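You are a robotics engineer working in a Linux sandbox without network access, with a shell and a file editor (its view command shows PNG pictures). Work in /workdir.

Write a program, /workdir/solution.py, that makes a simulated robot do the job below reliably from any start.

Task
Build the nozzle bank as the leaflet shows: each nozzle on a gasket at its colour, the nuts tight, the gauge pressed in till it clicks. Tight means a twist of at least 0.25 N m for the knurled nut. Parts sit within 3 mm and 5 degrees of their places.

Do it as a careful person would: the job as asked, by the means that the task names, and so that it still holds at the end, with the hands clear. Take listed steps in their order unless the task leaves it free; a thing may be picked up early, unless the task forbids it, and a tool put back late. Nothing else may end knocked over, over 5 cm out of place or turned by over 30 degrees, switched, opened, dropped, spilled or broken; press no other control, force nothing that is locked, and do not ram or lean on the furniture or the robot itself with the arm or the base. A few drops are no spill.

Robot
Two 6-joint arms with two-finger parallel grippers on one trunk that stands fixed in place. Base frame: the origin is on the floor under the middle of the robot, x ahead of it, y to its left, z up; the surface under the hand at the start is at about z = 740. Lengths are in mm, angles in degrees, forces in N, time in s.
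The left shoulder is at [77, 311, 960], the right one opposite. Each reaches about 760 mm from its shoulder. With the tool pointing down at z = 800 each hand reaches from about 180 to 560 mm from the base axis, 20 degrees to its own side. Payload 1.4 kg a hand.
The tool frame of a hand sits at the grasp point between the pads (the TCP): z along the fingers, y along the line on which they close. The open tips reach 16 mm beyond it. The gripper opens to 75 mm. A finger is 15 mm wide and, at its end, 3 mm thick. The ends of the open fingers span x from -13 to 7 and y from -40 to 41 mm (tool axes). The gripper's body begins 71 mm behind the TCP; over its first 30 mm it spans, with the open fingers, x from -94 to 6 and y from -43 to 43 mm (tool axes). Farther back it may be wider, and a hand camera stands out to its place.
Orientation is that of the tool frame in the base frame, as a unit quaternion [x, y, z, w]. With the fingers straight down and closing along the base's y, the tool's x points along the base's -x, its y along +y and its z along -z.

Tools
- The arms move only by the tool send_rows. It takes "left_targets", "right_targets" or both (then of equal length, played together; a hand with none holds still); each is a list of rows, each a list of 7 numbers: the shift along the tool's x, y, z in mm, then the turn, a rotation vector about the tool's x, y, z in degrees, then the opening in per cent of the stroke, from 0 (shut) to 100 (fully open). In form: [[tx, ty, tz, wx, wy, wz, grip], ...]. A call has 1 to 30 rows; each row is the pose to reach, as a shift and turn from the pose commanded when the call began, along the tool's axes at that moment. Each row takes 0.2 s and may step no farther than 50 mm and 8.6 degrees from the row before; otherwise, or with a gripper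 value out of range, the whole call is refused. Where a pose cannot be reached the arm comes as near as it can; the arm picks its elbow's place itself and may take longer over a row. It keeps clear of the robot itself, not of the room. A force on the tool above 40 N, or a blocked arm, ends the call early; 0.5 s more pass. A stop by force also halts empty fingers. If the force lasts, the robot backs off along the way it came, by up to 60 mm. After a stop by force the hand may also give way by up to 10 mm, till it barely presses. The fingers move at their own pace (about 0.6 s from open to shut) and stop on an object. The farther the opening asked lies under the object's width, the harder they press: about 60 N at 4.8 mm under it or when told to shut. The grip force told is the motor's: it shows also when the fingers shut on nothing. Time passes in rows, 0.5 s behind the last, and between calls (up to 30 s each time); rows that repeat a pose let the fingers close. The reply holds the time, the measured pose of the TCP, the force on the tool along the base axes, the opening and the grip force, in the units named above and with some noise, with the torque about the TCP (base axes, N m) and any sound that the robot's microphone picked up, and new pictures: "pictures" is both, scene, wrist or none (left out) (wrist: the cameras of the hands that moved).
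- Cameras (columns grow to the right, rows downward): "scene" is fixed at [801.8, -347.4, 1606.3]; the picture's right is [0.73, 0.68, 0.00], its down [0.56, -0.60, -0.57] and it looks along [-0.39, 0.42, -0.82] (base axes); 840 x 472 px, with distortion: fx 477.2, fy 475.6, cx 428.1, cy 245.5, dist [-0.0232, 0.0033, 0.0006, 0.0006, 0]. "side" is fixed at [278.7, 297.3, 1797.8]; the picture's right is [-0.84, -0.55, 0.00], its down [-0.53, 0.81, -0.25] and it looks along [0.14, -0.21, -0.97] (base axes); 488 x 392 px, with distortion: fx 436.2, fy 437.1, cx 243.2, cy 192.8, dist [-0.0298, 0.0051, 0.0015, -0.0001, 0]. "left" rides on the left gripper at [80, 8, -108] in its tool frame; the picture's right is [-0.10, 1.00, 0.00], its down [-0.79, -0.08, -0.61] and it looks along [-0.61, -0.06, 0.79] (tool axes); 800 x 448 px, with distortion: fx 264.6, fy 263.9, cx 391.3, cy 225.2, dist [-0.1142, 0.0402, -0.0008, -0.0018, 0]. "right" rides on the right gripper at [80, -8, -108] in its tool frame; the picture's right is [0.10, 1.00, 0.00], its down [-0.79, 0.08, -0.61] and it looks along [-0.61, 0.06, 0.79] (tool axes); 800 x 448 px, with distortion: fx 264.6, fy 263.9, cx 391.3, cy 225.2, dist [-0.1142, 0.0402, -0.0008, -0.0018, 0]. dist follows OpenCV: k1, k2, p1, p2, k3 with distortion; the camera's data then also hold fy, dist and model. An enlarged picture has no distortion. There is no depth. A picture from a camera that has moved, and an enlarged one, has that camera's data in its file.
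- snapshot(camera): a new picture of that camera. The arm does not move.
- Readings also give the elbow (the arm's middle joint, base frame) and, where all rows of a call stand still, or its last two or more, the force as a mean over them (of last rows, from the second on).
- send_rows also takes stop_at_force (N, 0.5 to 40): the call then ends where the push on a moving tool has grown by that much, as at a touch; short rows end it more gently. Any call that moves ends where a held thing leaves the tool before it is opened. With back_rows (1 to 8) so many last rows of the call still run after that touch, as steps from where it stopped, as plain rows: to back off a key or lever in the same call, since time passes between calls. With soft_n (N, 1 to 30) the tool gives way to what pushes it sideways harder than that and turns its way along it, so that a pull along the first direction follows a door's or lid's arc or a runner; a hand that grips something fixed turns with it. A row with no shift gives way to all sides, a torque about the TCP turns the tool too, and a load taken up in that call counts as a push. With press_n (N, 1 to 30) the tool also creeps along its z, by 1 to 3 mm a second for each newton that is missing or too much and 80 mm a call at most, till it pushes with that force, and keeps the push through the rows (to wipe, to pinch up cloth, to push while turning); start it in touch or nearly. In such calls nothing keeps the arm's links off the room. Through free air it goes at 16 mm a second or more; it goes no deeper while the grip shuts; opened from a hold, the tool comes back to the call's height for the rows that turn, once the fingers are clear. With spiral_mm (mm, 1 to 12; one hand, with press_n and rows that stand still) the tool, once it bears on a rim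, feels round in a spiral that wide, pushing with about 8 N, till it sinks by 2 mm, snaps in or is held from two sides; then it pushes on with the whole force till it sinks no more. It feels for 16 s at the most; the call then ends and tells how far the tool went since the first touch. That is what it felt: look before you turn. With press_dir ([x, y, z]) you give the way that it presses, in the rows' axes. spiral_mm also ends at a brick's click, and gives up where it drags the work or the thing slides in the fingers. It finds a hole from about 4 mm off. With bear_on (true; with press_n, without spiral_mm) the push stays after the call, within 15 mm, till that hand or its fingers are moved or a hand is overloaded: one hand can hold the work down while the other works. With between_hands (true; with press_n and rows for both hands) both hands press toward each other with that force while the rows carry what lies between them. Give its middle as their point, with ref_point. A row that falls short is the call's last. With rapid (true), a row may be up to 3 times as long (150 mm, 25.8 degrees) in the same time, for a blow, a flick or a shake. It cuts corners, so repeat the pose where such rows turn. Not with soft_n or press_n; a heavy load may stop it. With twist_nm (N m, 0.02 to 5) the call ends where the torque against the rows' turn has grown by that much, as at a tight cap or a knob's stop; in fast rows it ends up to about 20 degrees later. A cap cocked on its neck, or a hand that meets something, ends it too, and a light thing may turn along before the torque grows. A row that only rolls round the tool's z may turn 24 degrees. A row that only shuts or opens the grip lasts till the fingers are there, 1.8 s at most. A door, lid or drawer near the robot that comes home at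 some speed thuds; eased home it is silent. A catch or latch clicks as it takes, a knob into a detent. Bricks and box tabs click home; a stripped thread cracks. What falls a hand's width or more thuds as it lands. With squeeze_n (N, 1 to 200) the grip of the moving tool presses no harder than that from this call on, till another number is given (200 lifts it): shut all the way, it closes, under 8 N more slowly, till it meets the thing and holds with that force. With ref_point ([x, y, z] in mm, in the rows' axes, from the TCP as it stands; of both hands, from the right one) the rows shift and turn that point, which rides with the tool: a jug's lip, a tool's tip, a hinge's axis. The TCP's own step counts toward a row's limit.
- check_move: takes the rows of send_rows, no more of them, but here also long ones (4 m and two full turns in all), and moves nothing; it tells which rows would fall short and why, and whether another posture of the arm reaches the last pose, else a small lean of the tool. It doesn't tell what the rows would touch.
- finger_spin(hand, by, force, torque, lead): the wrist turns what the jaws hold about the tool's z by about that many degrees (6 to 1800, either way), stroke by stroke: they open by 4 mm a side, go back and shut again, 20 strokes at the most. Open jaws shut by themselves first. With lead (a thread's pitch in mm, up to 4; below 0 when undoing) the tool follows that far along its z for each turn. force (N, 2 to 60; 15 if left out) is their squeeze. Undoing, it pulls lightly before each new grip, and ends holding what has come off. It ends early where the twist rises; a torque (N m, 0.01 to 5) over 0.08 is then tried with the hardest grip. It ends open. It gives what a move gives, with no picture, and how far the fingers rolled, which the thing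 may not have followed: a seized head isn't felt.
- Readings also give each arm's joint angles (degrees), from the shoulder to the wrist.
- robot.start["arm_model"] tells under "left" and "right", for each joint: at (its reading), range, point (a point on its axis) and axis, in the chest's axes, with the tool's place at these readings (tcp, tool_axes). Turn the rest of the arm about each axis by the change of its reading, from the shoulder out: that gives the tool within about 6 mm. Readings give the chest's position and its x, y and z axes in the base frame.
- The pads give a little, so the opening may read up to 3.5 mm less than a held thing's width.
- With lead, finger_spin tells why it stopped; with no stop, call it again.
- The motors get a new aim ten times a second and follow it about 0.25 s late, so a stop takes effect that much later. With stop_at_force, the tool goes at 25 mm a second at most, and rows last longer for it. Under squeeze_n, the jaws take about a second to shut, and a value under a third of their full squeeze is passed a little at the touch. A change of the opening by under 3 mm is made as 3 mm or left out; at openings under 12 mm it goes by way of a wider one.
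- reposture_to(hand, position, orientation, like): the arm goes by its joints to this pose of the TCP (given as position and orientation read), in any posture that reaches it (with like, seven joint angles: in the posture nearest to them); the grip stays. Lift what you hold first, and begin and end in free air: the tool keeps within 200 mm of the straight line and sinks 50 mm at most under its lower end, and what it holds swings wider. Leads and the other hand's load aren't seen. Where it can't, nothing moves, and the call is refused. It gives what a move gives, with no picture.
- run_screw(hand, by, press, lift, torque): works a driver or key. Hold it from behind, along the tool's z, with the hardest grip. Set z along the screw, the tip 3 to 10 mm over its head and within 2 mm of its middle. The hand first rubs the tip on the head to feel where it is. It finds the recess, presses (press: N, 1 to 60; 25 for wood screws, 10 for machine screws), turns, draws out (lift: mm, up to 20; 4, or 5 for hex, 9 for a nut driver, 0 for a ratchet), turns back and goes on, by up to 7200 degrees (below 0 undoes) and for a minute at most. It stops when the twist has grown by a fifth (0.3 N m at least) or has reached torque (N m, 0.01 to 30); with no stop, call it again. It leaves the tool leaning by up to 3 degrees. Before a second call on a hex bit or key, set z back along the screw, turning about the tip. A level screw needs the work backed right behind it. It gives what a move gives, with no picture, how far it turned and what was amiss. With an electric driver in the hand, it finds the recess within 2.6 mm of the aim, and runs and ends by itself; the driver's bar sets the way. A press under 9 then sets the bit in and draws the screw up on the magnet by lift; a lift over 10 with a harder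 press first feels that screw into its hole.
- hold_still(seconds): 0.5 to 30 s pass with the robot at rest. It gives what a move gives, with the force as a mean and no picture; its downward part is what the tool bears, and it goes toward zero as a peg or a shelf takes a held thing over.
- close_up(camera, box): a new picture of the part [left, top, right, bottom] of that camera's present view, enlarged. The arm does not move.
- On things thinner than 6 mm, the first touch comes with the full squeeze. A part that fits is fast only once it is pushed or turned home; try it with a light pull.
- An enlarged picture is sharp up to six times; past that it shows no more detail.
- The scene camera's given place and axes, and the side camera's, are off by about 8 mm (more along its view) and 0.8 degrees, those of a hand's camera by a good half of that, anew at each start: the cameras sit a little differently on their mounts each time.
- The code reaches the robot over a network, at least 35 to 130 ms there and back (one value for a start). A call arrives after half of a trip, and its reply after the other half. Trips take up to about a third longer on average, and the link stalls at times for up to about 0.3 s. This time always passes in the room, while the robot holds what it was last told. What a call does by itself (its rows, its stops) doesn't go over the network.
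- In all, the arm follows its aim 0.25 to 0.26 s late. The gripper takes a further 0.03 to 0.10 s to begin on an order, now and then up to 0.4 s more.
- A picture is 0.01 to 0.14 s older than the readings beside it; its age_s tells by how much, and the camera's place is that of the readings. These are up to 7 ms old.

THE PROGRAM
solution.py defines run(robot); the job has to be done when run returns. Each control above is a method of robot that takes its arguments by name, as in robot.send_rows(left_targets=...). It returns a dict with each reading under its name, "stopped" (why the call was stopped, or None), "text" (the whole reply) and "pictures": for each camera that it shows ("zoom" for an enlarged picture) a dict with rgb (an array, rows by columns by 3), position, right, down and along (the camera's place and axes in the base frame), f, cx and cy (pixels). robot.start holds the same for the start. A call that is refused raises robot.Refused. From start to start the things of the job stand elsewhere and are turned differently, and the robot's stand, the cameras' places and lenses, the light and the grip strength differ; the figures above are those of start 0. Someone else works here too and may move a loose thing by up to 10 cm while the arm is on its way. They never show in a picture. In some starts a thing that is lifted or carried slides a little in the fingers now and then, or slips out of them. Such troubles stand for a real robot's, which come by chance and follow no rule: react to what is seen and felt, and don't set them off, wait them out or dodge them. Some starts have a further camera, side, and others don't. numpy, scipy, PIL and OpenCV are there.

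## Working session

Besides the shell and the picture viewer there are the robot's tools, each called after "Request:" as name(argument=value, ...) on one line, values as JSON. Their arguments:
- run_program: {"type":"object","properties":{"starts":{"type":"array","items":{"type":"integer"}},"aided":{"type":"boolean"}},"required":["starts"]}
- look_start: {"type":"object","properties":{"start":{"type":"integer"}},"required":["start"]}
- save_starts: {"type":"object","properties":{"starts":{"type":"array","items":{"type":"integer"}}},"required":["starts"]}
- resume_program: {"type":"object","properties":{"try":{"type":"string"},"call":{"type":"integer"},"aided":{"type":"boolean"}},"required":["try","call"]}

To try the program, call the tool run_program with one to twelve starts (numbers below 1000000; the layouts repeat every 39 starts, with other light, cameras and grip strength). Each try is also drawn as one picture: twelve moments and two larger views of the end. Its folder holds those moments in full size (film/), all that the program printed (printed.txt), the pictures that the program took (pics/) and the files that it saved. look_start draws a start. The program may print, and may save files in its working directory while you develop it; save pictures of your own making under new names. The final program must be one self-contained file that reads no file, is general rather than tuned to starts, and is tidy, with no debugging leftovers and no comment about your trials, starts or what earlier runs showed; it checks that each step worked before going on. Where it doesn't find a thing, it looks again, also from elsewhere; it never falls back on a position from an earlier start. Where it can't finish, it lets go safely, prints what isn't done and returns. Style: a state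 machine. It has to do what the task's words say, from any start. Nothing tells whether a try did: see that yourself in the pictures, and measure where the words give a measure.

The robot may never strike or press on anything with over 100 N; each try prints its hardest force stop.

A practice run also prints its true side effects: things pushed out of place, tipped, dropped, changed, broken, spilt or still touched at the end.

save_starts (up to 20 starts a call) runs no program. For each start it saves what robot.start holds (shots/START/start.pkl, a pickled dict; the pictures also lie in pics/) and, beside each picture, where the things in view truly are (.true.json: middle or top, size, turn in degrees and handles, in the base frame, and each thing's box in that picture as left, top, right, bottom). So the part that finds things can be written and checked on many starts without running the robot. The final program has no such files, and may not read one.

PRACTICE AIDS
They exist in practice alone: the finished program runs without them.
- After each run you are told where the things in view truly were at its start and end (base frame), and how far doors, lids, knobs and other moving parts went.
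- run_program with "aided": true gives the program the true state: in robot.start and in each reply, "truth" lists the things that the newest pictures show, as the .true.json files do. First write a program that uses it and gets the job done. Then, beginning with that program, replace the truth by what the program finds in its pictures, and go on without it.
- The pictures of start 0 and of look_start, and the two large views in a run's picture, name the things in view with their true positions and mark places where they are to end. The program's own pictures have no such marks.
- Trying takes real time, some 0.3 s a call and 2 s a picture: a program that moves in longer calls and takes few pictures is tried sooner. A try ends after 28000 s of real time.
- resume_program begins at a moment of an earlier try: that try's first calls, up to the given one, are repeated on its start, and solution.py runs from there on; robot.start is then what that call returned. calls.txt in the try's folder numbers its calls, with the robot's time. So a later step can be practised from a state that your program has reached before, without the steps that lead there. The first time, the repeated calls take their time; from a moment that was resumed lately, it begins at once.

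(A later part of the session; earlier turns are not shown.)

```bash
cd /workdir; cat src/d_arm.py src/e_world.py
```

```text
# ---------------------------------------------------------------------------- arms

JOINTS = [0, 1, 3, 4, 5, 6]
STIFFNESS = np.radians([80, 80, 80, 10, 10, 10])         # N m per degree
FRICTION = np.array([0.35, 0.75, 0.65, 0.55, 0.45, 0.4])  # degrees that a joint trails its aim
BACKLASH = np.array([0.15, 0, 0, 0, 0.08, 0.05])          # half the play behind the motor
# Deviations to expect: base, camera, joint zeros, sag per N m, backlash.
ERROR_SPREAD = np.r_[15, 15, 8, 1, 1, 1.5, 6, 6, 6, 1, 1, 2, [2] * 6, 0, 0.1, 0.15, 0.6, 0.8, 0, 0.4 * BACKLASH]


Shot = namedtuple("Shot", "picture q play opening")


class Chain:
    """The joints of an arm as its motors see them. Takes one posture or a stack."""

    def __init__(self, model, chest):
        self.zero = np.array(model["at"])[JOINTS]
        self.low, self.high = np.array(model["range"])[JOINTS].T
        self.points = np.array(model["point"])[JOINTS] + chest
        self.axes = unit(np.array(model["axis"])[JOINTS])
        self.tool = Pose(np.array(model["tcp"]) + chest, turn(turn_vector(np.array(model["tool_axes"]).T)))

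    def forward(self, q):
        """The tool's pose, and the place and axis of each joint."""
        turns = turn(self.axes * (q - self.zero)[..., None])
        shifts = self.points - apply(turns, self.points)
        rotation, shift, points, axes = np.eye(3), np.zeros(3), [], []
        for k in range(6):
            shift, rotation = shift + apply(rotation, shifts[..., k, :]), rotation @ turns[..., k, :, :]
            points.append(shift + rotation @ self.points[k])
            axes.append(rotation @ self.axes[k])
        return Pose(shift, rotation) @ self.tool, np.stack(points, -2), np.stack(axes, -2)

    def pose(self, q):
        return self.forward(q)[0]

    def jacobian(self, q):
        """The tool's pose, and its step for one degree of each joint."""
        pose, points, axes = self.forward(q)
        shifts = np.radians(np.cross(axes, pose.p[..., None, :] - points))
        return pose, transposed(np.concatenate([shifts, axes], -1))

    def solve(self, goal, q, margin=3.0):
        """The posture for a tool pose, searched from q, and whether it gets there."""
        weights = np.array([1, 1, 1, 3, 3, 3])
        for _ in range(25):
            pose, jacobian = self.jacobian(q)
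            error, jacobian = goal.minus(pose) * weights, jacobian * weights[:, None]
            if norm(error).max() < 0.02:
                break
            normal = transposed(jacobian) @ jacobian + 0.02 * np.eye(6)
            step = np.linalg.solve(normal, transposed(jacobian) @ error[..., None])[..., 0]
            step /= np.maximum(1, abs(step).max(-1, keepdims=True) / 20)
            q = np.clip(q + step, self.low + margin, self.high - margin)
        return q, norm(error) < 0.3

    def torques(self, q, load):
        """What the joints bear of the arm's own weight and of a load on the tool, in N m."""
        pose, points, axes = self.forward(q)
        joint = np.moveaxis(points, -2, 0)
        weights = [(13, (joint[1] + joint[2]) / 2, 2), (10, (joint[2] + joint[3]) / 2, 3), (4.5, joint[4], 4),
                   (3.5, joint[5], 5), (7, pose.p + pose.R @ [-44, 0, -100], 6), (load, pose.p, 6)]
        return sum((np.cross(place[..., None, :] - points, -Z * weight) * axes).sum(-1) * (np.arange(6) < bearers)
                   for weight, place, bearers in weights) / 1000


class Arm:
    """One arm: where its hand truly is, and how to get it somewhere in spite of soft joints."""

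    def __init__(self, robot, name):
        self.robot, self.name, self.side = robot, name, 1 if name == "left" else -1
        self.chain = Chain(robot.start["arm_model"][name], np.array(robot.start["chest position"]))
        self.base = self.chain.points[0]
        along, right = unit([-0.6092, -0.0603 * self.side, 0.7908]), unit([-0.0985 * self.side, 0.9951, 0])
        lens_axes = turn(turn_vector(np.array([right, np.cross(along, right), along]).T))
        self.design_mount = self.mount = Pose([80, 8 * self.side, -108], lens_axes)
        self.errors, self.sightings = np.zeros(len(ERROR_SPREAD)), []
        self.friction, self.trim, self.play = FRICTION.copy(), np.zeros(6), np.zeros(6)
        self.grip, self.load, self.held = 100.0, 0.0, None
        self.q = self.posture_in(robot.start)
        self.take(robot.start)
        self.aim = self.q.copy()

    # Readings.

    def posture_in(self, reply):
        """The joint angles, sharpened by the tool pose, which is read more finely."""
        q = np.array(reply[f"{self.name}_joint angles"])[JOINTS]
        read = Pose(reply[f"{self.name}_position"], Rotation.from_quat(reply[f"{self.name}_orientation"]).as_matrix())
        pose, jacobian = self.chain.jacobian(q)
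        return q + np.linalg.lstsq(np.vstack([jacobian, np.eye(6)]), np.r_[read.minus(pose), np.zeros(6)], None)[0]

    def take(self, reply, passed=()):
        """Takes a reply in; passed are the postures on the way, which the backlash remembers."""
        for q in [*passed, self.posture_in(reply)]:
            self.play = np.clip(self.play - (q - self.q) / np.maximum(self.backlash, 0.01), -1, 1)
            self.q = q
        self.reply, self.opening = reply, reply[f"{self.name}_grip_width"]

    # The calibrated model. Link angles are those behind the backlash.

    @property
    def backlash(self):
        return BACKLASH + self.errors[24:]

    @property
    def links(self):
        return self.q + self.play * self.backlash

    def bends(self, links, errors):
        return errors[12:18] + errors[18:24] * self.chain.torques(links, self.load)

    def ends(self, errors):
        """The true base against the believed one, and the true camera in the believed tool."""
        return Pose().moved(errors[:6], self.base), self.design_mount.moved(errors[6:12])

    def camera_at(self, links, errors):
        base, camera = self.ends(errors)
        return base @ self.chain.pose(links + self.bends(links, errors)) @ camera

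    def tool_at(self, links):
        return self.camera_at(links, self.errors) @ self.mount.inverse()

    @property
    def tool(self):
        return self.tool_at(self.links)

    def solve(self, tools, near=None):
        """Link angles for true tool poses, and which of them are in reach."""
        base, camera = self.ends(self.errors)
        goal = base.inverse() @ tools @ self.mount @ camera.inverse()
        if near is None:
            outward = azimuth(goal.p + goal.R @ [-44, 0, -180] - self.base)
            roll = np.clip(wrap(azimuth(goal.R[..., 1]) - 90 - outward), -100, 100)
            near = np.stack(np.broadcast_arrays(-outward, 35, 90, 40, 90, roll), -1)
        bent, reached = self.chain.solve(goal, near, margin=0)
        links = bent - self.bends(bent, self.errors)
        links = bent - self.bends(links, self.errors)
        inside = (links > self.chain.low + [2, 2, 8, 2, 2, 2]) & (links < self.chain.high - [2, 2, 25, 2, 2, 2])
        return links, reached & inside.all(-1)

    def strain(self, links):
        """A cost that grows as a posture nears the joints' limits or the end of the reach."""
        spare = np.minimum(links - self.chain.low, self.chain.high - [0, 0, 23, 0, 0, 0] - links)
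        return ((1 - spare / [15, 15, 25, 15, 15, 25]).clip(0) ** 2).sum(-1)

    def clears_itself(self, links, opening):
        """Whether the robot, going by its own readings, finds the hand clear of its beam."""
        hand = hand_shape(round(opening))
        return BEAM.distance(self.chain.pose(links)(np.vstack([hand.body, hand.fingers]))).min(-1) > 5

    def calibrate(self, shot, camera, information):
        """Adds the camera pose measured in a shot and fits the arm's errors to all so far."""
        self.sightings.append((shot.q, shot.play, camera.p, camera.R, information))
        q, play, places, axes, information = map(np.array, zip(*self.sightings))
        covariance = np.linalg.inv(information + 1e-3 * np.eye(6)) + np.diag([0.25] * 3 + [0.006] * 3)
        whitening = transposed(np.linalg.cholesky(np.linalg.inv(covariance)))

        def misfit(shares):
            errors = shares * ERROR_SPREAD
            cameras = self.camera_at(q + play * (BACKLASH + errors[24:]), errors)
            return np.r_[apply(whitening, Pose(places, axes).minus(cameras)).ravel(), shares]

        start = self.errors / np.maximum(ERROR_SPREAD, 1e-9)
        self.errors = least_squares(misfit, start, loss="soft_l1", f_scale=2, max_nfev=15).x * ERROR_SPREAD

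    # Pictures.

    def shoot(self):
        """A new picture, with the readings that go with it."""
        self.send(self.aim[None], pictures="wrist")
        self.shot = Shot(self.reply["pictures"][self.name], self.q, self.play, self.opening)
        return self.shot

    def view_of(self, shot):
        tool = self.tool_at(shot.q + shot.play * self.backlash)
        return View.of(shot.picture, tool @ self.mount, [(hand_shape(round(shot.opening)), tool)])

    def look(self):
        return self.view_of(self.shoot())

    def zoom(self, points):
        """An enlarged picture of the part of the last view that holds these points."""
        view = self.view_of(self.shot)
        pixels, size = view.project(points), view.image.size
        half = size * np.clip(((pixels.max(0) - pixels.min(0)) / size).max() / 2, 0.09, 0.49)
        middle = np.clip((pixels.max(0) + pixels.min(0)) / 2, half + 1, size - half - 1)
        box = [int(edge) for edge in (*(middle - half), *(middle + half))]
        return self.view_of(self.shot._replace(picture=self.robot.close_up(camera=self.name, box=box)["pictures"]["zoom"]))

    def find_mount(self, shots):
        """Where the camera sits on the gripper, from the outlines of the fingers."""
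        sights = [Sight(View.of(s.picture, self.design_mount), hand_shape(round(s.opening, 1))) for s in shots]
        spread, pivot = np.array([5, 5, 5, 0.5, 0.5, 0.5]), self.design_mount.p
        starts = [Matcher([sight], pivot).search([Pose()], spread, 600, 1)[0][0] for sight in sights[:4]]
        fit = best_of(Matcher(sights, pivot).refine(start, Pose(), spread, (5, 4, 3, 2, 2, 2)) for start in starts)
        self.mount = fit.pose.inverse() @ self.design_mount
        return fit.score

    # Moves.

    def aims_for(self, path, push):
        """What to tell the motors so that the links take this path and push with that force."""
        way = np.clip(np.diff(np.vstack([self.links, path]), axis=0) / 0.06, -1, 1)
        lead = way * (self.friction + self.backlash) - (1 - abs(way)) * self.play * self.backlash
        jacobian = self.chain.jacobian(path)[1]
        torques = np.degrees(apply(transposed(jacobian[:, :3]), push + self.load * Z)) / 1000
        return path + lead + self.trim + torques / STIFFNESS, way[-1]

    def follow(self, path, push=np.zeros(3), hold=1, learn=False, **options):
        """Takes the links along a path, one row of it at a time."""
        path = np.array(path)
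        aims, way = self.aims_for(path, push)
        self.send(np.vstack([aims, *[aims[-1:]] * hold]), path[:-1], **options)
        if learn:
            miss = np.clip(path[-1] - self.links, -1.5, 1.5) * (abs(way) == 1)
            self.trim += 0.35 * miss
            self.friction = np.clip(self.friction + 0.12 * miss * way, 0.4 * FRICTION, 2 * FRICTION)

    def send(self, aims, passed=(), **options):
        rows = [self.aim]
        for aim in np.clip(aims, self.chain.low + 0.3, self.chain.high - 0.3):
            step = self.chain.pose(aim).minus(self.chain.pose(rows[-1]))
            count = int(max(norm(step[:3]) / 42, norm(step[3:]) / 7.2)) + 1
            rows += list(np.linspace(rows[-1], aim, count + 1)[1:])
        for first in range(1, len(rows), 30):
            batch, last = np.array(rows[first:first + 30]), first + 30 >= len(rows)
            steps = (self.chain.pose(self.aim).inverse() @ self.chain.pose(batch)).minus(Pose())
            targets = np.c_[steps, np.full(len(batch), self.grip)].tolist()
            reply = self.robot.send_rows(**{f"{self.name}_targets": targets}, **(options if last else {}))
            self.take(reply, passed if last else ())
            self.aim = batch[-1]
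            if reply["stopped"] or "out of reach" in reply["text"]:
                self.aim = self.q.copy()
                raise Setback(f"the {self.name} arm was stopped: {reply['stopped'] or 'out of reach'}")

    def straight(self, goal, pace, start=None):
        """Link angles along the straight way to a tool pose, pace mm apart."""
        start = self.links if start is None else start
        here = self.tool_at(start)
        step = goal.minus(here)
        count = int(max(norm(step[:3]) / pace, norm(step[3:]) / 4)) + 1
        shares = np.arange(1, count + 1)[:, None] / count
        path, reached = self.solve(here.moved(shares * step), np.tile(start, (count, 1)))
        if not reached.all():
            raise Setback(f"the {self.name} arm does not reach that far")
        return path

    def slide(self, goal, pace=8, **options):
        self.follow(self.straight(goal, pace), **options)

    def settle(self, goal, back, tolerance, point=np.zeros(3), tries=6):
        """Brings a point of the tool over its goal, by the same short approach again and again.

        Small steps only make the joints stick and jump, but an approach repeats well.
        """
        for _ in range(tries):
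            behind = self.straight(goal.shifted(back), 15)
            swerve = behind[-1] - [0.7, 0, 0, 0, 1.2, 1.2]
            self.follow([*behind[:-1], swerve, swerve, *self.straight(goal, 7, behind[-1])])
            miss = goal(point) - self.tool(point)
            if norm(miss[:2]) < tolerance and abs(miss[2]) < 1.0 + tolerance:
                break
            step = np.r_[miss, 0.4 * goal.minus(self.tool)[3:]]
            jacobian = self.chain.jacobian(self.q)[1]
            self.trim += 0.75 * np.linalg.solve(jacobian.T @ jacobian + 0.02 * np.eye(6), jacobian.T @ step)
        return norm(miss[:2])

    def set_opening(self, opening, **options):
        self.grip = float(np.clip(opening / 0.75, 0, 100))
        self.send(np.tile(self.aim, (3, 1)), **options)

    def back_off(self, distance):
        """Draws the hand back along its fingers, then tells the motors anew where to be."""
        rows = [[0, 0, -back, 0, 0, 0, self.grip] for back in np.linspace(0, distance, 7)[1:]]
        self.take(self.robot.send_rows(**{f"{self.name}_targets": rows + rows[-1:]}))
        aim = self.aims_for(self.links[None], np.zeros(3))[0][0]
        pose = self.chain.pose(aim)
        self.aim = self.q.copy()
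        self.take(self.robot.reposture_to(hand=self.name, position=pose.p.tolist(), like=np.insert(aim, 2, 0).tolist(),
                                          orientation=Rotation.from_matrix(pose.R).as_quat().tolist()))
        self.aim = aim


# ---------------------------------------------------------------------------- world

TRAVEL_Z = 905


class Thing:
    def __init__(self, name, shape, pose=None):
        self.name, self.shape, self.pose = name, shape, pose
        self.in_hand = None   # its pose in the tool frame while it is held
        self.port = None      # where on the block it has been seen to sit
        self.fast = False     # screwed tight or clicked in

    @property
    def middle(self):
        return self.pose(self.shape.middle)


class World:
    """What is known of the bench, and how much room it leaves a hand."""

    def __init__(self, board):
        self.board = Thing("board", BOARD, board)
        self.fixtures = [Thing("beam", BEAM, Pose()),
                         Thing("leaflet", LEAFLET, board @ Pose([175, 0, -8], about(Y, 18)))]
        self.block = Thing("block", BLOCK)
        self.gaskets = [Thing("gasket", GASKET) for _ in PORT_X]
        self.nozzles = [Thing(f"{colour} nozzle", shape) for colour, shape in NOZZLES.items()]
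        self.nuts = [Thing("nut", NUT) for _ in PORT_X]
        self.gauge = Thing("gauge", GAUGE)
        self.parts = [*self.gaskets, *self.nozzles, *self.nuts, self.gauge]

    def things(self, without=()):
        everything = [self.board, self.block, *self.parts]
        return [t for t in everything if t.pose is not None and not t.in_hand and t not in without]

    def covers(self, without=()):
        return [(t.shape, t.pose) for t in self.things([self.board, *without]) + self.fixtures[:1]]

    def ground(self, points, rim=0.0):
        """The height of the table or board under these points."""
        local = self.board.pose.inverse()(points)
        return np.where((abs(local[..., :2]) < BoardShape.HALF[:2] + rim).all(-1), BOARD_Z, TABLE_Z)

    def grounded(self, shape, pose):
        """The pose, raised or lowered till the shape just touches the ground."""
        hull = pose(shape.hull)
        return pose.shifted((self.ground(hull) - hull[:, 2]).max() * Z)

    def rest(self, shape, spot, tilt=0, towards=0):
        """A part at rest with its middle over a spot and its top tilted in a direction."""
        axes = about(Z, towards) @ about(Y, tilt)
        return self.grounded(shape, Pose(spot - axes @ shape.middle, axes))

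    def on_edge(self, shape, spot):
        return self.ground(spot, shape.reach + 4) != self.ground(spot, -shape.reach - 4)

    def perches(self, shape, spot):
        """Other ways for a part to stand about a spot: on a post, in the holder, or half on the board."""
        places = {GASKET: BoardShape.POSTS, GAUGE: [BoardShape.HOLDER]}.get(shape, [])
        poses = [self.board.pose @ Pose(place) for place in places]
        poses = [pose for pose in poses if norm((pose.p - spot)[:2]) < 20]
        if self.on_edge(shape, spot):
            local = self.board.pose.inverse()(spot)
            side = np.argmax((abs(local) - BoardShape.HALF)[:2])
            outward = azimuth(self.board.pose.R[:, side] * local[side])
            poses += [self.rest(shape, spot, 18, outward), self.rest(shape, spot, 18, outward + 180)]
            poses += [Pose(np.r_[spot[:2], z]) for z in (TABLE_Z, BOARD_Z)]
        return poses

    def at_rest(self, shape, pose):
        """The way of resting that a fitted pose stands for."""
        middle = pose(shape.middle)
        tilt = min(shape.rests, key=lambda rest: abs(rest - pose.tilt))
        ways = [self.rest(shape, middle, tilt, azimuth(pose.axis)), *self.perches(shape, middle)]
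        ways = [way.shifted((middle - way(shape.middle)) * [1, 1, 0]) for way in ways]
        gaps = [norm(way(shape.middle) - middle) / 3.5 + angle(way.axis, pose.axis) / 9 for way in ways]
        way = ways[np.argmin(gaps)]
        return way if min(gaps) < 1.3 and abs(way.tilt - tilt) < 1 else pose

    def room(self, points, things):
        """For each set of points, its least distance to the things, up to 30 mm."""
        room = np.full(points.shape[:-1], 30.0)
        for thing in things:
            near = norm(points - thing.middle) < thing.shape.reach + 30
            if near.any():
                room[near] = np.minimum(room[near], thing.shape.distance(thing.pose.inverse()(points[near])))
        return room.min(-1)

    def clearance(self, tools, opening, touching=(), load=None):
        """The spare room of a hand at these poses, beyond what it needs to be safe.

        The fingers, and the points of what they hold, may come close to the ground and to
        the things that they are meant to be touching.
        """
        hand = hand_shape(round(opening))
        body, tips = tools(hand.body), tools(hand.fingers if load is None else np.vstack([hand.fingers, load]))
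        return np.min([self.room(body, self.things() + self.fixtures) - 7, body[..., 2].min(-1) - TABLE_Z - 7,
                       self.room(tips, self.things([self.board, *touching]) + self.fixtures) - 2.5], 0)

    def way_is_free(self, arm, path, touching=()):
        tools = arm.tool_at(np.array(path))
        load = arm.held.in_hand(arm.held.shape.hull) if arm.held else None
        return self.clearance(tools, arm.opening, touching, load).min() >= 0

    def lifted(self, arm, links, height):
        """A posture above this one, drawn in or leaned as far as the reach demands."""
        tool = arm.tool_at(links)
        outward = unit((tool.p - arm.base) * [1, 1, 0])
        options = grid([0, 30, 60, 100, 150], [0, 8, 16, 28, 40])
        options = options[np.argsort(options @ [1, 3.1])]
        steps = np.c_[max(0, height - tool.p[2]) * Z - options[:, :1] * outward, options[:, 1:] * np.cross(outward, Z)]
        steps = np.vstack([steps + np.r_[away * X, 0, 0, 0] for away in (0, 40, 80, 130)])
        tools = tool.moved(steps)
        postures, reached = arm.solve(tools, np.tile(links, (len(steps), 1)))
        reached &= self.room(tools(hand_shape(75).body), self.fixtures) > 15
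        return postures[reached][0] if reached.any() else links

    def travel(self, arm, goal, **options):
        """Takes the arm to a posture over the top of everything."""
        for height in (0, TRAVEL_Z - 40, TRAVEL_Z, TRAVEL_Z + 50):
            stops = [arm.links, *(self.lifted(arm, q, height) for q in (arm.links, goal) if height), goal]
            path = []
            for a, b in zip(stops, stops[1:]):
                step = arm.tool_at(b).minus(arm.tool_at(a))
                count = int(max(norm(step[:3]) / 30, norm(step[3:]) / 5, abs(b - a).max() / 7)) + 1
                path += list(np.linspace(a, b, count + 1)[1:])
            if self.way_is_roomy(arm, [arm.links, *path]):
                return arm.follow(path, learn=True, **options)
        raise Setback(f"no free way for the {arm.name} arm")

    def way_is_roomy(self, arm, path):
        """Whether a quick move keeps well clear, or at least as clear as it is at its ends."""
        path = np.array(path)
        tools = arm.tool_at(np.vstack([np.linspace(a, b, 3, endpoint=False) for a, b in zip(path, path[1:])] + [path[-1]]))
        load = arm.held.in_hand(arm.held.shape.hull) if arm.held else None
        tips = hand_shape(round(arm.opening)).fingers
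        lowest = tools(tips if load is None else np.vstack([tips, load]))[..., 2].min(1)
        room = np.minimum(self.clearance(tools, arm.opening, (), load), lowest - BOARD_Z - 10)
        from_ends = [min(room[end], 0) + 0.15 * norm(tools.p - tools.p[end]) - 1 for end in (0, -1)]
        return (room >= np.minimum(12, np.minimum(*from_ends))).all()
```

```bash
cd /workdir; cat src/f_search.py src/g_plan.py
```

```text
# ---------------------------------------------------------------------------- finding things

FOUND = 0.42


class Search:
    """Finds the block and the loose parts in a set of views."""

    CELL = 3.0

    def __init__(self, world, views):
        self.world, self.views = world, views
        x, y, _ = world.board.pose.p
        self.xs, self.ys = x + np.arange(-400, 180, self.CELL), y + np.arange(-590, 590, self.CELL)

    def fused(self, z, measure):
        """A map of the bench at a height: some measure of the pictures, averaged over the views."""
        points = grid(self.xs, self.ys, [z]).reshape(len(self.xs), len(self.ys), 3)
        total, weights = 0, 0.05
        for view in self.views:
            image, shown = view.plan(self.xs, self.ys, z)
            sight = view.camera.p - points
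            weight = shown * (400 * view.focal[0] * sight[..., 2] / norm(sight) ** 3) ** 2
            total, weights = total + weight * measure(image, shown), weights + weight
        return total / weights

    def sights(self, shape, pose, without=(), count=3):
        """The sights that show a place best."""
        middle, covers = pose(shape.middle), self.world.covers(without)
        hull = pose(shape.hull[::1 + len(shape.hull) // 40])
        merits = [view.shows(hull, covers).mean() ** 2 * view.scale(middle)
                  * np.clip(angle(view.camera.p - middle, Z), 15, 35) for view in self.views]
        chosen = [self.views[k] for k in np.argsort(merits)[::-1][:count] if merits[k] > 0.15 * max(merits) > 0]
        return [Sight(view if shape is BLOCK else view.crop(middle, 52), shape, covers) for view in chosen]

    def beam(self):
        """The robot's own beam, whose front the hands come close to."""
        sights = [Sight(view, BEAM) for view in self.views if view.camera.p[0] > 190]
        sights = [sight for sight in sights if sight.outline(Pose())[2] > 0.2]
        fit = Matcher(sights).find([Pose()], [12, 0, 1, 0, 0, 0.7]) if sights else Fit(None)
        if fit.score > 0.35:
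            self.world.fixtures[0].pose = fit.pose

    def block(self):
        """The block, by the row of its four coloured labels."""
        maps = self.fused(BOARD_Z + 32, lambda image, _: np.array([image.colours[c] for c in PORT_X]))
        maps = [cv2.GaussianBlur(m, (0, 0), 2.5) ** 0.5 for m in maps]
        guesses = []
        for yaw in range(0, 360, 4):
            offsets = np.array([[x, -24, 0] for x in PORT_X.values()]) @ about(Z, yaw).T / self.CELL
            votes = sum(np.roll(m, -offset[:2].round().astype(int), (0, 1)) for m, offset in zip(maps, offsets))
            i, j = np.unravel_index(votes.argmax(), votes.shape)
            guesses.append((votes[i, j], level(self.xs[i], self.ys[j], 0, yaw)))
        guess = self.world.grounded(BLOCK, max(guesses, key=lambda g: g[0])[1])
        sights = self.sights(BLOCK, guess, [self.world.block], 4)
        return Matcher(sights).find([guess], [6, 6, 3, 1.5, 1.5, 2.5], 1200) if sights else Fit(guess)

    def standing_out(self, image, shown):
        """Where a flattened picture shows neither bare table nor bare board."""
        lab = cv2.cvtColor(image.rgb, cv2.COLOR_RGB2Lab)
        points = grid(self.xs, self.ys, [0]).reshape(*shown.shape, 3)
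        on_board = self.world.ground(points) > TABLE_Z
        grounds = [np.median(lab[shown & area], 0) for area in (on_board, ~on_board) if (shown & area).sum() > 200]
        gaps = [norm((lab.astype(np.float32) - g) * [0.14, 1, 1]) for g in [cv2.medianBlur(lab, 23), *grounds]]
        return ramp(np.min(gaps, 0), 3, 9)

    def spots(self):
        """Places where something stands or lies, the clearest first."""
        strength = cv2.GaussianBlur(self.fused(754, self.standing_out), (0, 0), 2.2)
        peaks = np.argwhere((strength > 0.22) & (strength == cv2.dilate(strength, np.ones((9, 9)))))
        peaks = peaks[np.argsort(-strength[tuple(peaks.T)])]
        spots = np.c_[self.xs[peaks[:, 0]], self.ys[peaks[:, 1]], np.full(len(peaks), 754.0)]
        if self.world.block.pose is not None:
            spots = spots[self.world.room(spots[:, None], [self.world.block]) > 6]
        return spots[:40]

    def part(self, shape, spot, fallen):
        """The best fit of a part about a spot: standing, or with fallen in any other rest."""
        tilts = shape.rests[1:] if fallen else shape.rests[:1]
        guesses = [self.world.rest(shape, spot, tilt, towards) for tilt in tilts
                   for towards in range(0, 360 if tilt % 180 else 1, 30)]
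        sights = self.sights(shape, guesses[0]) if guesses else []
        if not sights or not self.has_colours(sights):
            return Fit(None)
        guesses += [] if fallen else self.world.perches(shape, spot)
        lean = 9 if self.world.on_edge(shape, spot) else 1.5
        return Matcher(sights).find(guesses, [6, 6, 0.3 * lean + 0.7, lean, lean, 12 if fallen else 0], 300)

    @staticmethod
    def has_colours(sights):
        """Whether the close views hold enough of the shape's chief colour to be worth a fit."""
        colour = next(iter(sights[0].shape.patches))
        return max(sight.view.image.colours[colour].mean() for sight in sights) > 0.006

    def parts(self, missing):
        """Gives the missing parts the poses that fit best, each spot to one part."""
        spots = self.spots()
        for fallen in (False, True):
            shapes = {part.shape: None for part in missing if part.pose is None}
            free = [spot for spot in spots if not self.taken(spot)]
            fits = [(self.part(shape, spot, fallen), shape) for spot in free for shape in shapes]
            for fit, shape in sorted(fits, key=lambda pair: -pair[0].score):
                takers = [part for part in missing if part.pose is None and part.shape is shape]
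                if fit.score > FOUND and fit.shown > 0.6 and takers and not self.taken(fit.pose(shape.middle)):
                    takers[0].pose = self.world.at_rest(shape, fit.pose)

    def taken(self, spot):
        return any(norm((part.middle - spot)[:2]) < 19 for part in self.world.parts if part.pose is not None)


# ---------------------------------------------------------------------------- planning

class Grip:
    """How a round thing is taken: across its width, at a height, with that point of the pads."""

    def __init__(self, width, height, pad, squeeze, above, place=(0, 0)):
        self.width, self.squeeze, self.opening = width, squeeze, width + 13
        self.point, self.pad = np.array([*place, height]), np.array([pad[0], 0, pad[1]])
        self.above = above   # how far back the fingertips are clear of its top

    def in_hand(self, lean, spin=0.0):
        """The thing in the tool frame; lean is the tool's tilt when the thing stands upright."""
        return Pose(self.pad, transposed(tool_axes(spin, lean))) @ Pose(-self.point)


GRIPS = {GASKET: Grip(29, 2, (1.5, 12.5), 5, 8), NUT: Grip(40.6, 12, (0.5, 9.5), 25, 19),
         GAUGE: Grip(41, 29.5, (0.5, 9.5), 200, 18), BLOCK: Grip(32.5, 43.5, (1, 10.5), 200, 15, (PORT_X["blue"], PORT_Y)),
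         **{shape: Grip(20, 30, (0.5, 9.5), 20, 21) for shape in NOZZLES.values()}}
LOOK_BACK = 45   # how far back along the fingers a hand stands to look at its work


class Seat:
    """A place on the block: the part's height there, and that at which it meets its guide."""

    def __init__(self, port, shape, fast=False):
        self.port, self.x = port, PORT_X.get(port, SOCKET_X)
        heights = {GASKET: (BOSS_TOP, SPIGOT_TOP, 2), NUT: (42 if fast else 48, 96, -1), GAUGE: (36, SOCKET_TOP, 0)}
        self.height, self.entry, self.spare = heights.get(shape, (BOSS_TOP + 4, SPIGOT_TOP, -1))

    def pose(self, block, height=None):
        return block.pose @ Pose([self.x, PORT_Y, self.height if height is None else height])


class Holds:
    """The ways for an arm to have its fingers round a thing at a pose, each with a cost."""

    def __init__(self, world, arm, thing, pose, touching, rise=20, leans=range(-180, 180, 6)):
        grip = GRIPS[thing.shape]
        if thing.shape is not BLOCK:
            pose = Pose(pose.p, about(Z, azimuth(pose.axis)) @ about(Y, pose.tilt))
        leans, spins = grid(leans, range(0, 360, 10)).T
        tools = pose @ grip.in_hand(leans, spins).inverse()
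        wrist = tools.p + tools.R @ [-44, 0, -180] - arm.base
        roll = wrap(azimuth(tools.R[..., 1]) - 90 - azimuth(wrist))
        keep = (tools.tilt > 117) & (abs(tools.R[:, 2, 1]) < 0.42) & (abs(roll) < 125) & (norm(wrist) < 620)
        self.arm, self.leans, self.spins, self.tools = arm, leans[keep], spins[keep], tools[keep]
        self.costs, self.links = np.zeros(keep.sum()), np.zeros((keep.sum(), 6))
        self.demand(world, lambda: self.tools, grip.opening, touching)
        self.demand(world, lambda: self.tools.shifted(rise * Z), grip.opening, touching)
        self.demand(world, lambda: self.tools.shifted(-LOOK_BACK * self.tools.axis), grip.opening, touching)
        if len(self):
            lowest = self.tools(hand_shape(round(grip.width)).fingers)
            sunk = (world.ground(lowest) - lowest[..., 2]).max(1)
            self.costs += (180 - self.tools.tilt) / 25 + 3 * abs(self.tools.R[:, 2, 1]) + sunk.clip(0)
            self.keep(sunk < 3.5)

    def __len__(self):
        return len(self.costs)

    def keep(self, chosen):
        for name in ("leans", "spins", "tools", "costs", "links"):
            setattr(self, name, getattr(self, name)[chosen])

    def demand(self, world, tools, opening, touching):
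        """Keeps the holds for which the arm reaches these tool poses with room to spare."""
        if len(self):
            room = world.clearance(tools(), opening, touching)
            self.costs += np.clip(1 - room / 10, 0, 1) ** 2
            self.keep(room > 0)
        if len(self):
            self.links, reached = self.arm.solve(tools(), self.links if self.links.any() else None)
            self.costs += self.arm.strain(self.links)
            self.keep(reached & self.arm.clears_itself(self.links, opening))


class Transfer:
    """One pick and place: the arm, the tool at both ends, and the seat if it ends on the block."""

    def __init__(self, takes, k, puts, n, cost, seat):
        self.arm, self.take, self.put, self.cost, self.seat = takes.arm, takes.tools[k], puts.tools[n], cost, seat


class Planner:
    def __init__(self, world, arms):
        self.world, self.arms = world, arms

    def holds(self, part, pose, seat=None):
        touching = [part] + [p for p in self.world.parts if seat and p.port == seat.port]
        touching += [self.world.block] * bool(seat or part.port)
        rise = seat.entry - seat.height + 20 if seat else 22
        home, part.pose = part.pose, None if pose is not part.pose else pose
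        found = [Holds(self.world, arm, part, pose, touching, rise) for arm in self.arms]
        part.pose = home
        return found

    @staticmethod
    def pair(takes, puts, slack, seat=None):
        """The cheapest transfer whose leans at both ends differ by no more than the slack."""
        found = []
        for a, b in zip(takes, puts):
            gaps = abs(wrap(a.leans[:, None] - b.leans))
            costs = np.where(gaps <= slack, a.costs[:, None] + b.costs + gaps / 4, np.inf)
            if np.isfinite(costs).any():
                k, n = np.unravel_index(costs.argmin(), costs.shape)
                found.append(Transfer(a, k, b, n, costs[k, n], seat))
        return min(found, key=lambda transfer: transfer.cost, default=None)

    def free_spots(self, part, avoid=()):
        """Open, level places in easy reach and well apart, the best first."""
        spots = grid(np.arange(290, 521, 15), np.arange(-480, 481, 15), [755])
        others = [t for t in self.world.things([part, self.world.board]) + list(avoid)]
        stands = self.world.board.pose([*BoardShape.POSTS, BoardShape.HOLDER])
        gaps = [t.shape.distance(t.pose.inverse()(spots)) - 15 * (t.shape is BLOCK) for t in others]
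        gaps = np.min(gaps + [norm(spots - stand) - 13 for stand in stands], 0)
        reach = np.min([norm((spots - arm.base)[:, :2]) for arm in self.arms], 0)
        level_ground = self.world.ground(spots, 38) == self.world.ground(spots, -30)
        costs = 3 * (90 - gaps).clip(0) + 2 * (abs(reach - 350) - 50).clip(0) + 0.4 * norm(spots - part.middle)
        chosen = []
        for k in np.argsort(costs):
            if gaps[k] > 45 and level_ground[k] and all(norm(spots[k] - spot) > 75 for spot in chosen):
                chosen.append(spots[k])
        return chosen[:12]

    def next_transfer(self, part, seat, avoid=()):
        """Brings the part to its seat, or to a better stand first; with no seat, out of the way."""
        takes = self.holds(part, part.pose)
        if not any(map(len, takes)):
            return None
        goal = self.holds(part, seat.pose(self.world.block), seat) if seat else None
        direct = self.pair(takes, goal, 0, seat) if seat else None
        if direct and direct.cost < 9:
            return direct
        slack = 0 if part.shape is GAUGE else 13
        spots, stands = self.free_spots(part, avoid), []
        for spot in spots:
            stands.append(self.holds(part, self.world.rest(part.shape, spot)))
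            first = self.pair(takes, stands[-1], slack)
            second = self.pair(stands[-1], goal, 0) if seat else first
            if first and second and (not direct or max(first.cost, second.cost) < direct.cost - 1.5):
                return first
        if direct or part.pose.tilt < 30:
            return direct
        for spot, tilt, towards in product(spots[:4], part.shape.rests[1:], range(0, 360, 45)):
            lying = self.holds(part, self.world.rest(part.shape, spot, tilt, towards))
            first = self.pair(takes, lying, 13)
            if first and (not seat or any(self.pair(lying, stand, slack) for stand in stands)):
                return first
        return None

    def spin(self, nut):
        """An upright hold on a nut that sits on its port."""
        touching = [self.world.block, *(part for part in self.world.parts if part.port == nut.port)]
        holds = [Holds(self.world, arm, nut, Pose(nut.pose.p), touching, leans=[0]) for arm in self.arms]
        for hold in holds:
            hold.costs += abs(hold.links[:, 5]) / 60 + norm(nut.pose.p - hold.arm.base) / 300
        return self.pair(holds, holds, 0)

    # The block.

    def in_reach(self, poses):
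        """How hard these poses of the block are to work at; infinite where a nut cannot be spun."""
        ports = poses([[x, PORT_Y, 0] for x in (*PORT_X.values(), SOCKET_X)])
        reach = np.array([norm((ports - arm.base)[..., :2]) for arm in self.arms])
        near_beam = ports[..., 0] - self.world.fixtures[0].middle[0]
        fine = (reach.min(0)[..., :4].max(-1) < 455) & (near_beam.min(-1) > 95)
        costs = (reach - 500).clip(0).sum((0, -1)) / 120 + (140 - near_beam).clip(0).sum(-1) / 70
        return np.where(fine, costs, np.inf)

    def stations(self):
        """Places for the block on the table before the board, the best first, with the parts in the way."""
        block, parts = self.world.block, [p for p in self.world.parts if p.pose is not None and not p.port]
        quarter = 90 * np.sign(block.pose.yaw)
        x, y, yaw = grid(np.arange(260, 400, 8), np.arange(-140, 141, 14), quarter + np.arange(-32, 33, 8)).T
        poses = Pose(np.c_[x, y, np.full(len(x), TABLE_Z)], about(Z, yaw))
        corners = self.world.board.pose.inverse()(poses(grid([-163, 184], [-32, 32], [0])))[..., 0]
        costs = self.in_reach(poses) + abs(wrap(yaw - block.pose.yaw)) / 40
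        costs[(corners.max(1) > -BoardShape.HALF[0] - 14) | (corners.min(1) < TABLE_FRONT + 15)] = np.inf
        gaps = BLOCK.distance(poses.inverse()([p.middle for p in parts])) - [p.shape.reach for p in parts]
        weights = np.array([9 if p.shape is GAUGE else 4 for p in parts])
        costs += (np.where(gaps < 16, 1, 0.4 * (1 - gaps / 45).clip(0)) * weights).sum(1)
        return [(poses[k], [p for p, gap in zip(parts, gaps[k]) if gap < 16])
                for k in np.argsort(costs)[:25] if np.isfinite(costs[k])]

    def carry_height(self, station):
        """How high the block's underside must be on its way to a station."""
        start, hull = self.world.block.pose, BLOCK.hull[BLOCK.hull[:, 2] < 8]
        way = start.moved(np.linspace(0, 1, 16)[:, None] * station.minus(start))(hull).reshape(-1, 3)
        below = [p for p in self.world.things([self.world.block, self.world.board])
                 if norm((way - p.middle)[:, :2]).min() < p.shape.reach + 18]
        return max([BOARD_Z + 20] + [p.pose(p.shape.hull)[:, 2].max() for p in below]) + 18

    def block_transfer(self, station):
        block, height, found = self.world.block, self.carry_height(station), []
        for arm in self.arms:
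            holds = Holds(self.world, arm, block, block.pose, [block], 4, range(0, 63, 4))
            move = station @ block.pose.inverse()
            for lift in (height - TABLE_Z, 0):
                holds.demand(self.world, lambda: (move @ holds.tools).shifted(lift * Z), GRIPS[BLOCK].opening, [block])
            if len(holds):
                holds.costs += 2.5 * np.sin(np.radians(holds.spins - 90)) ** 2
                k = holds.costs.argmin()
                found.append(Transfer(holds, k, holds, k, holds.costs[k], None))
                found[-1].put = move @ holds.tools[k]
        return min(found, key=lambda transfer: transfer.cost, default=None)
```

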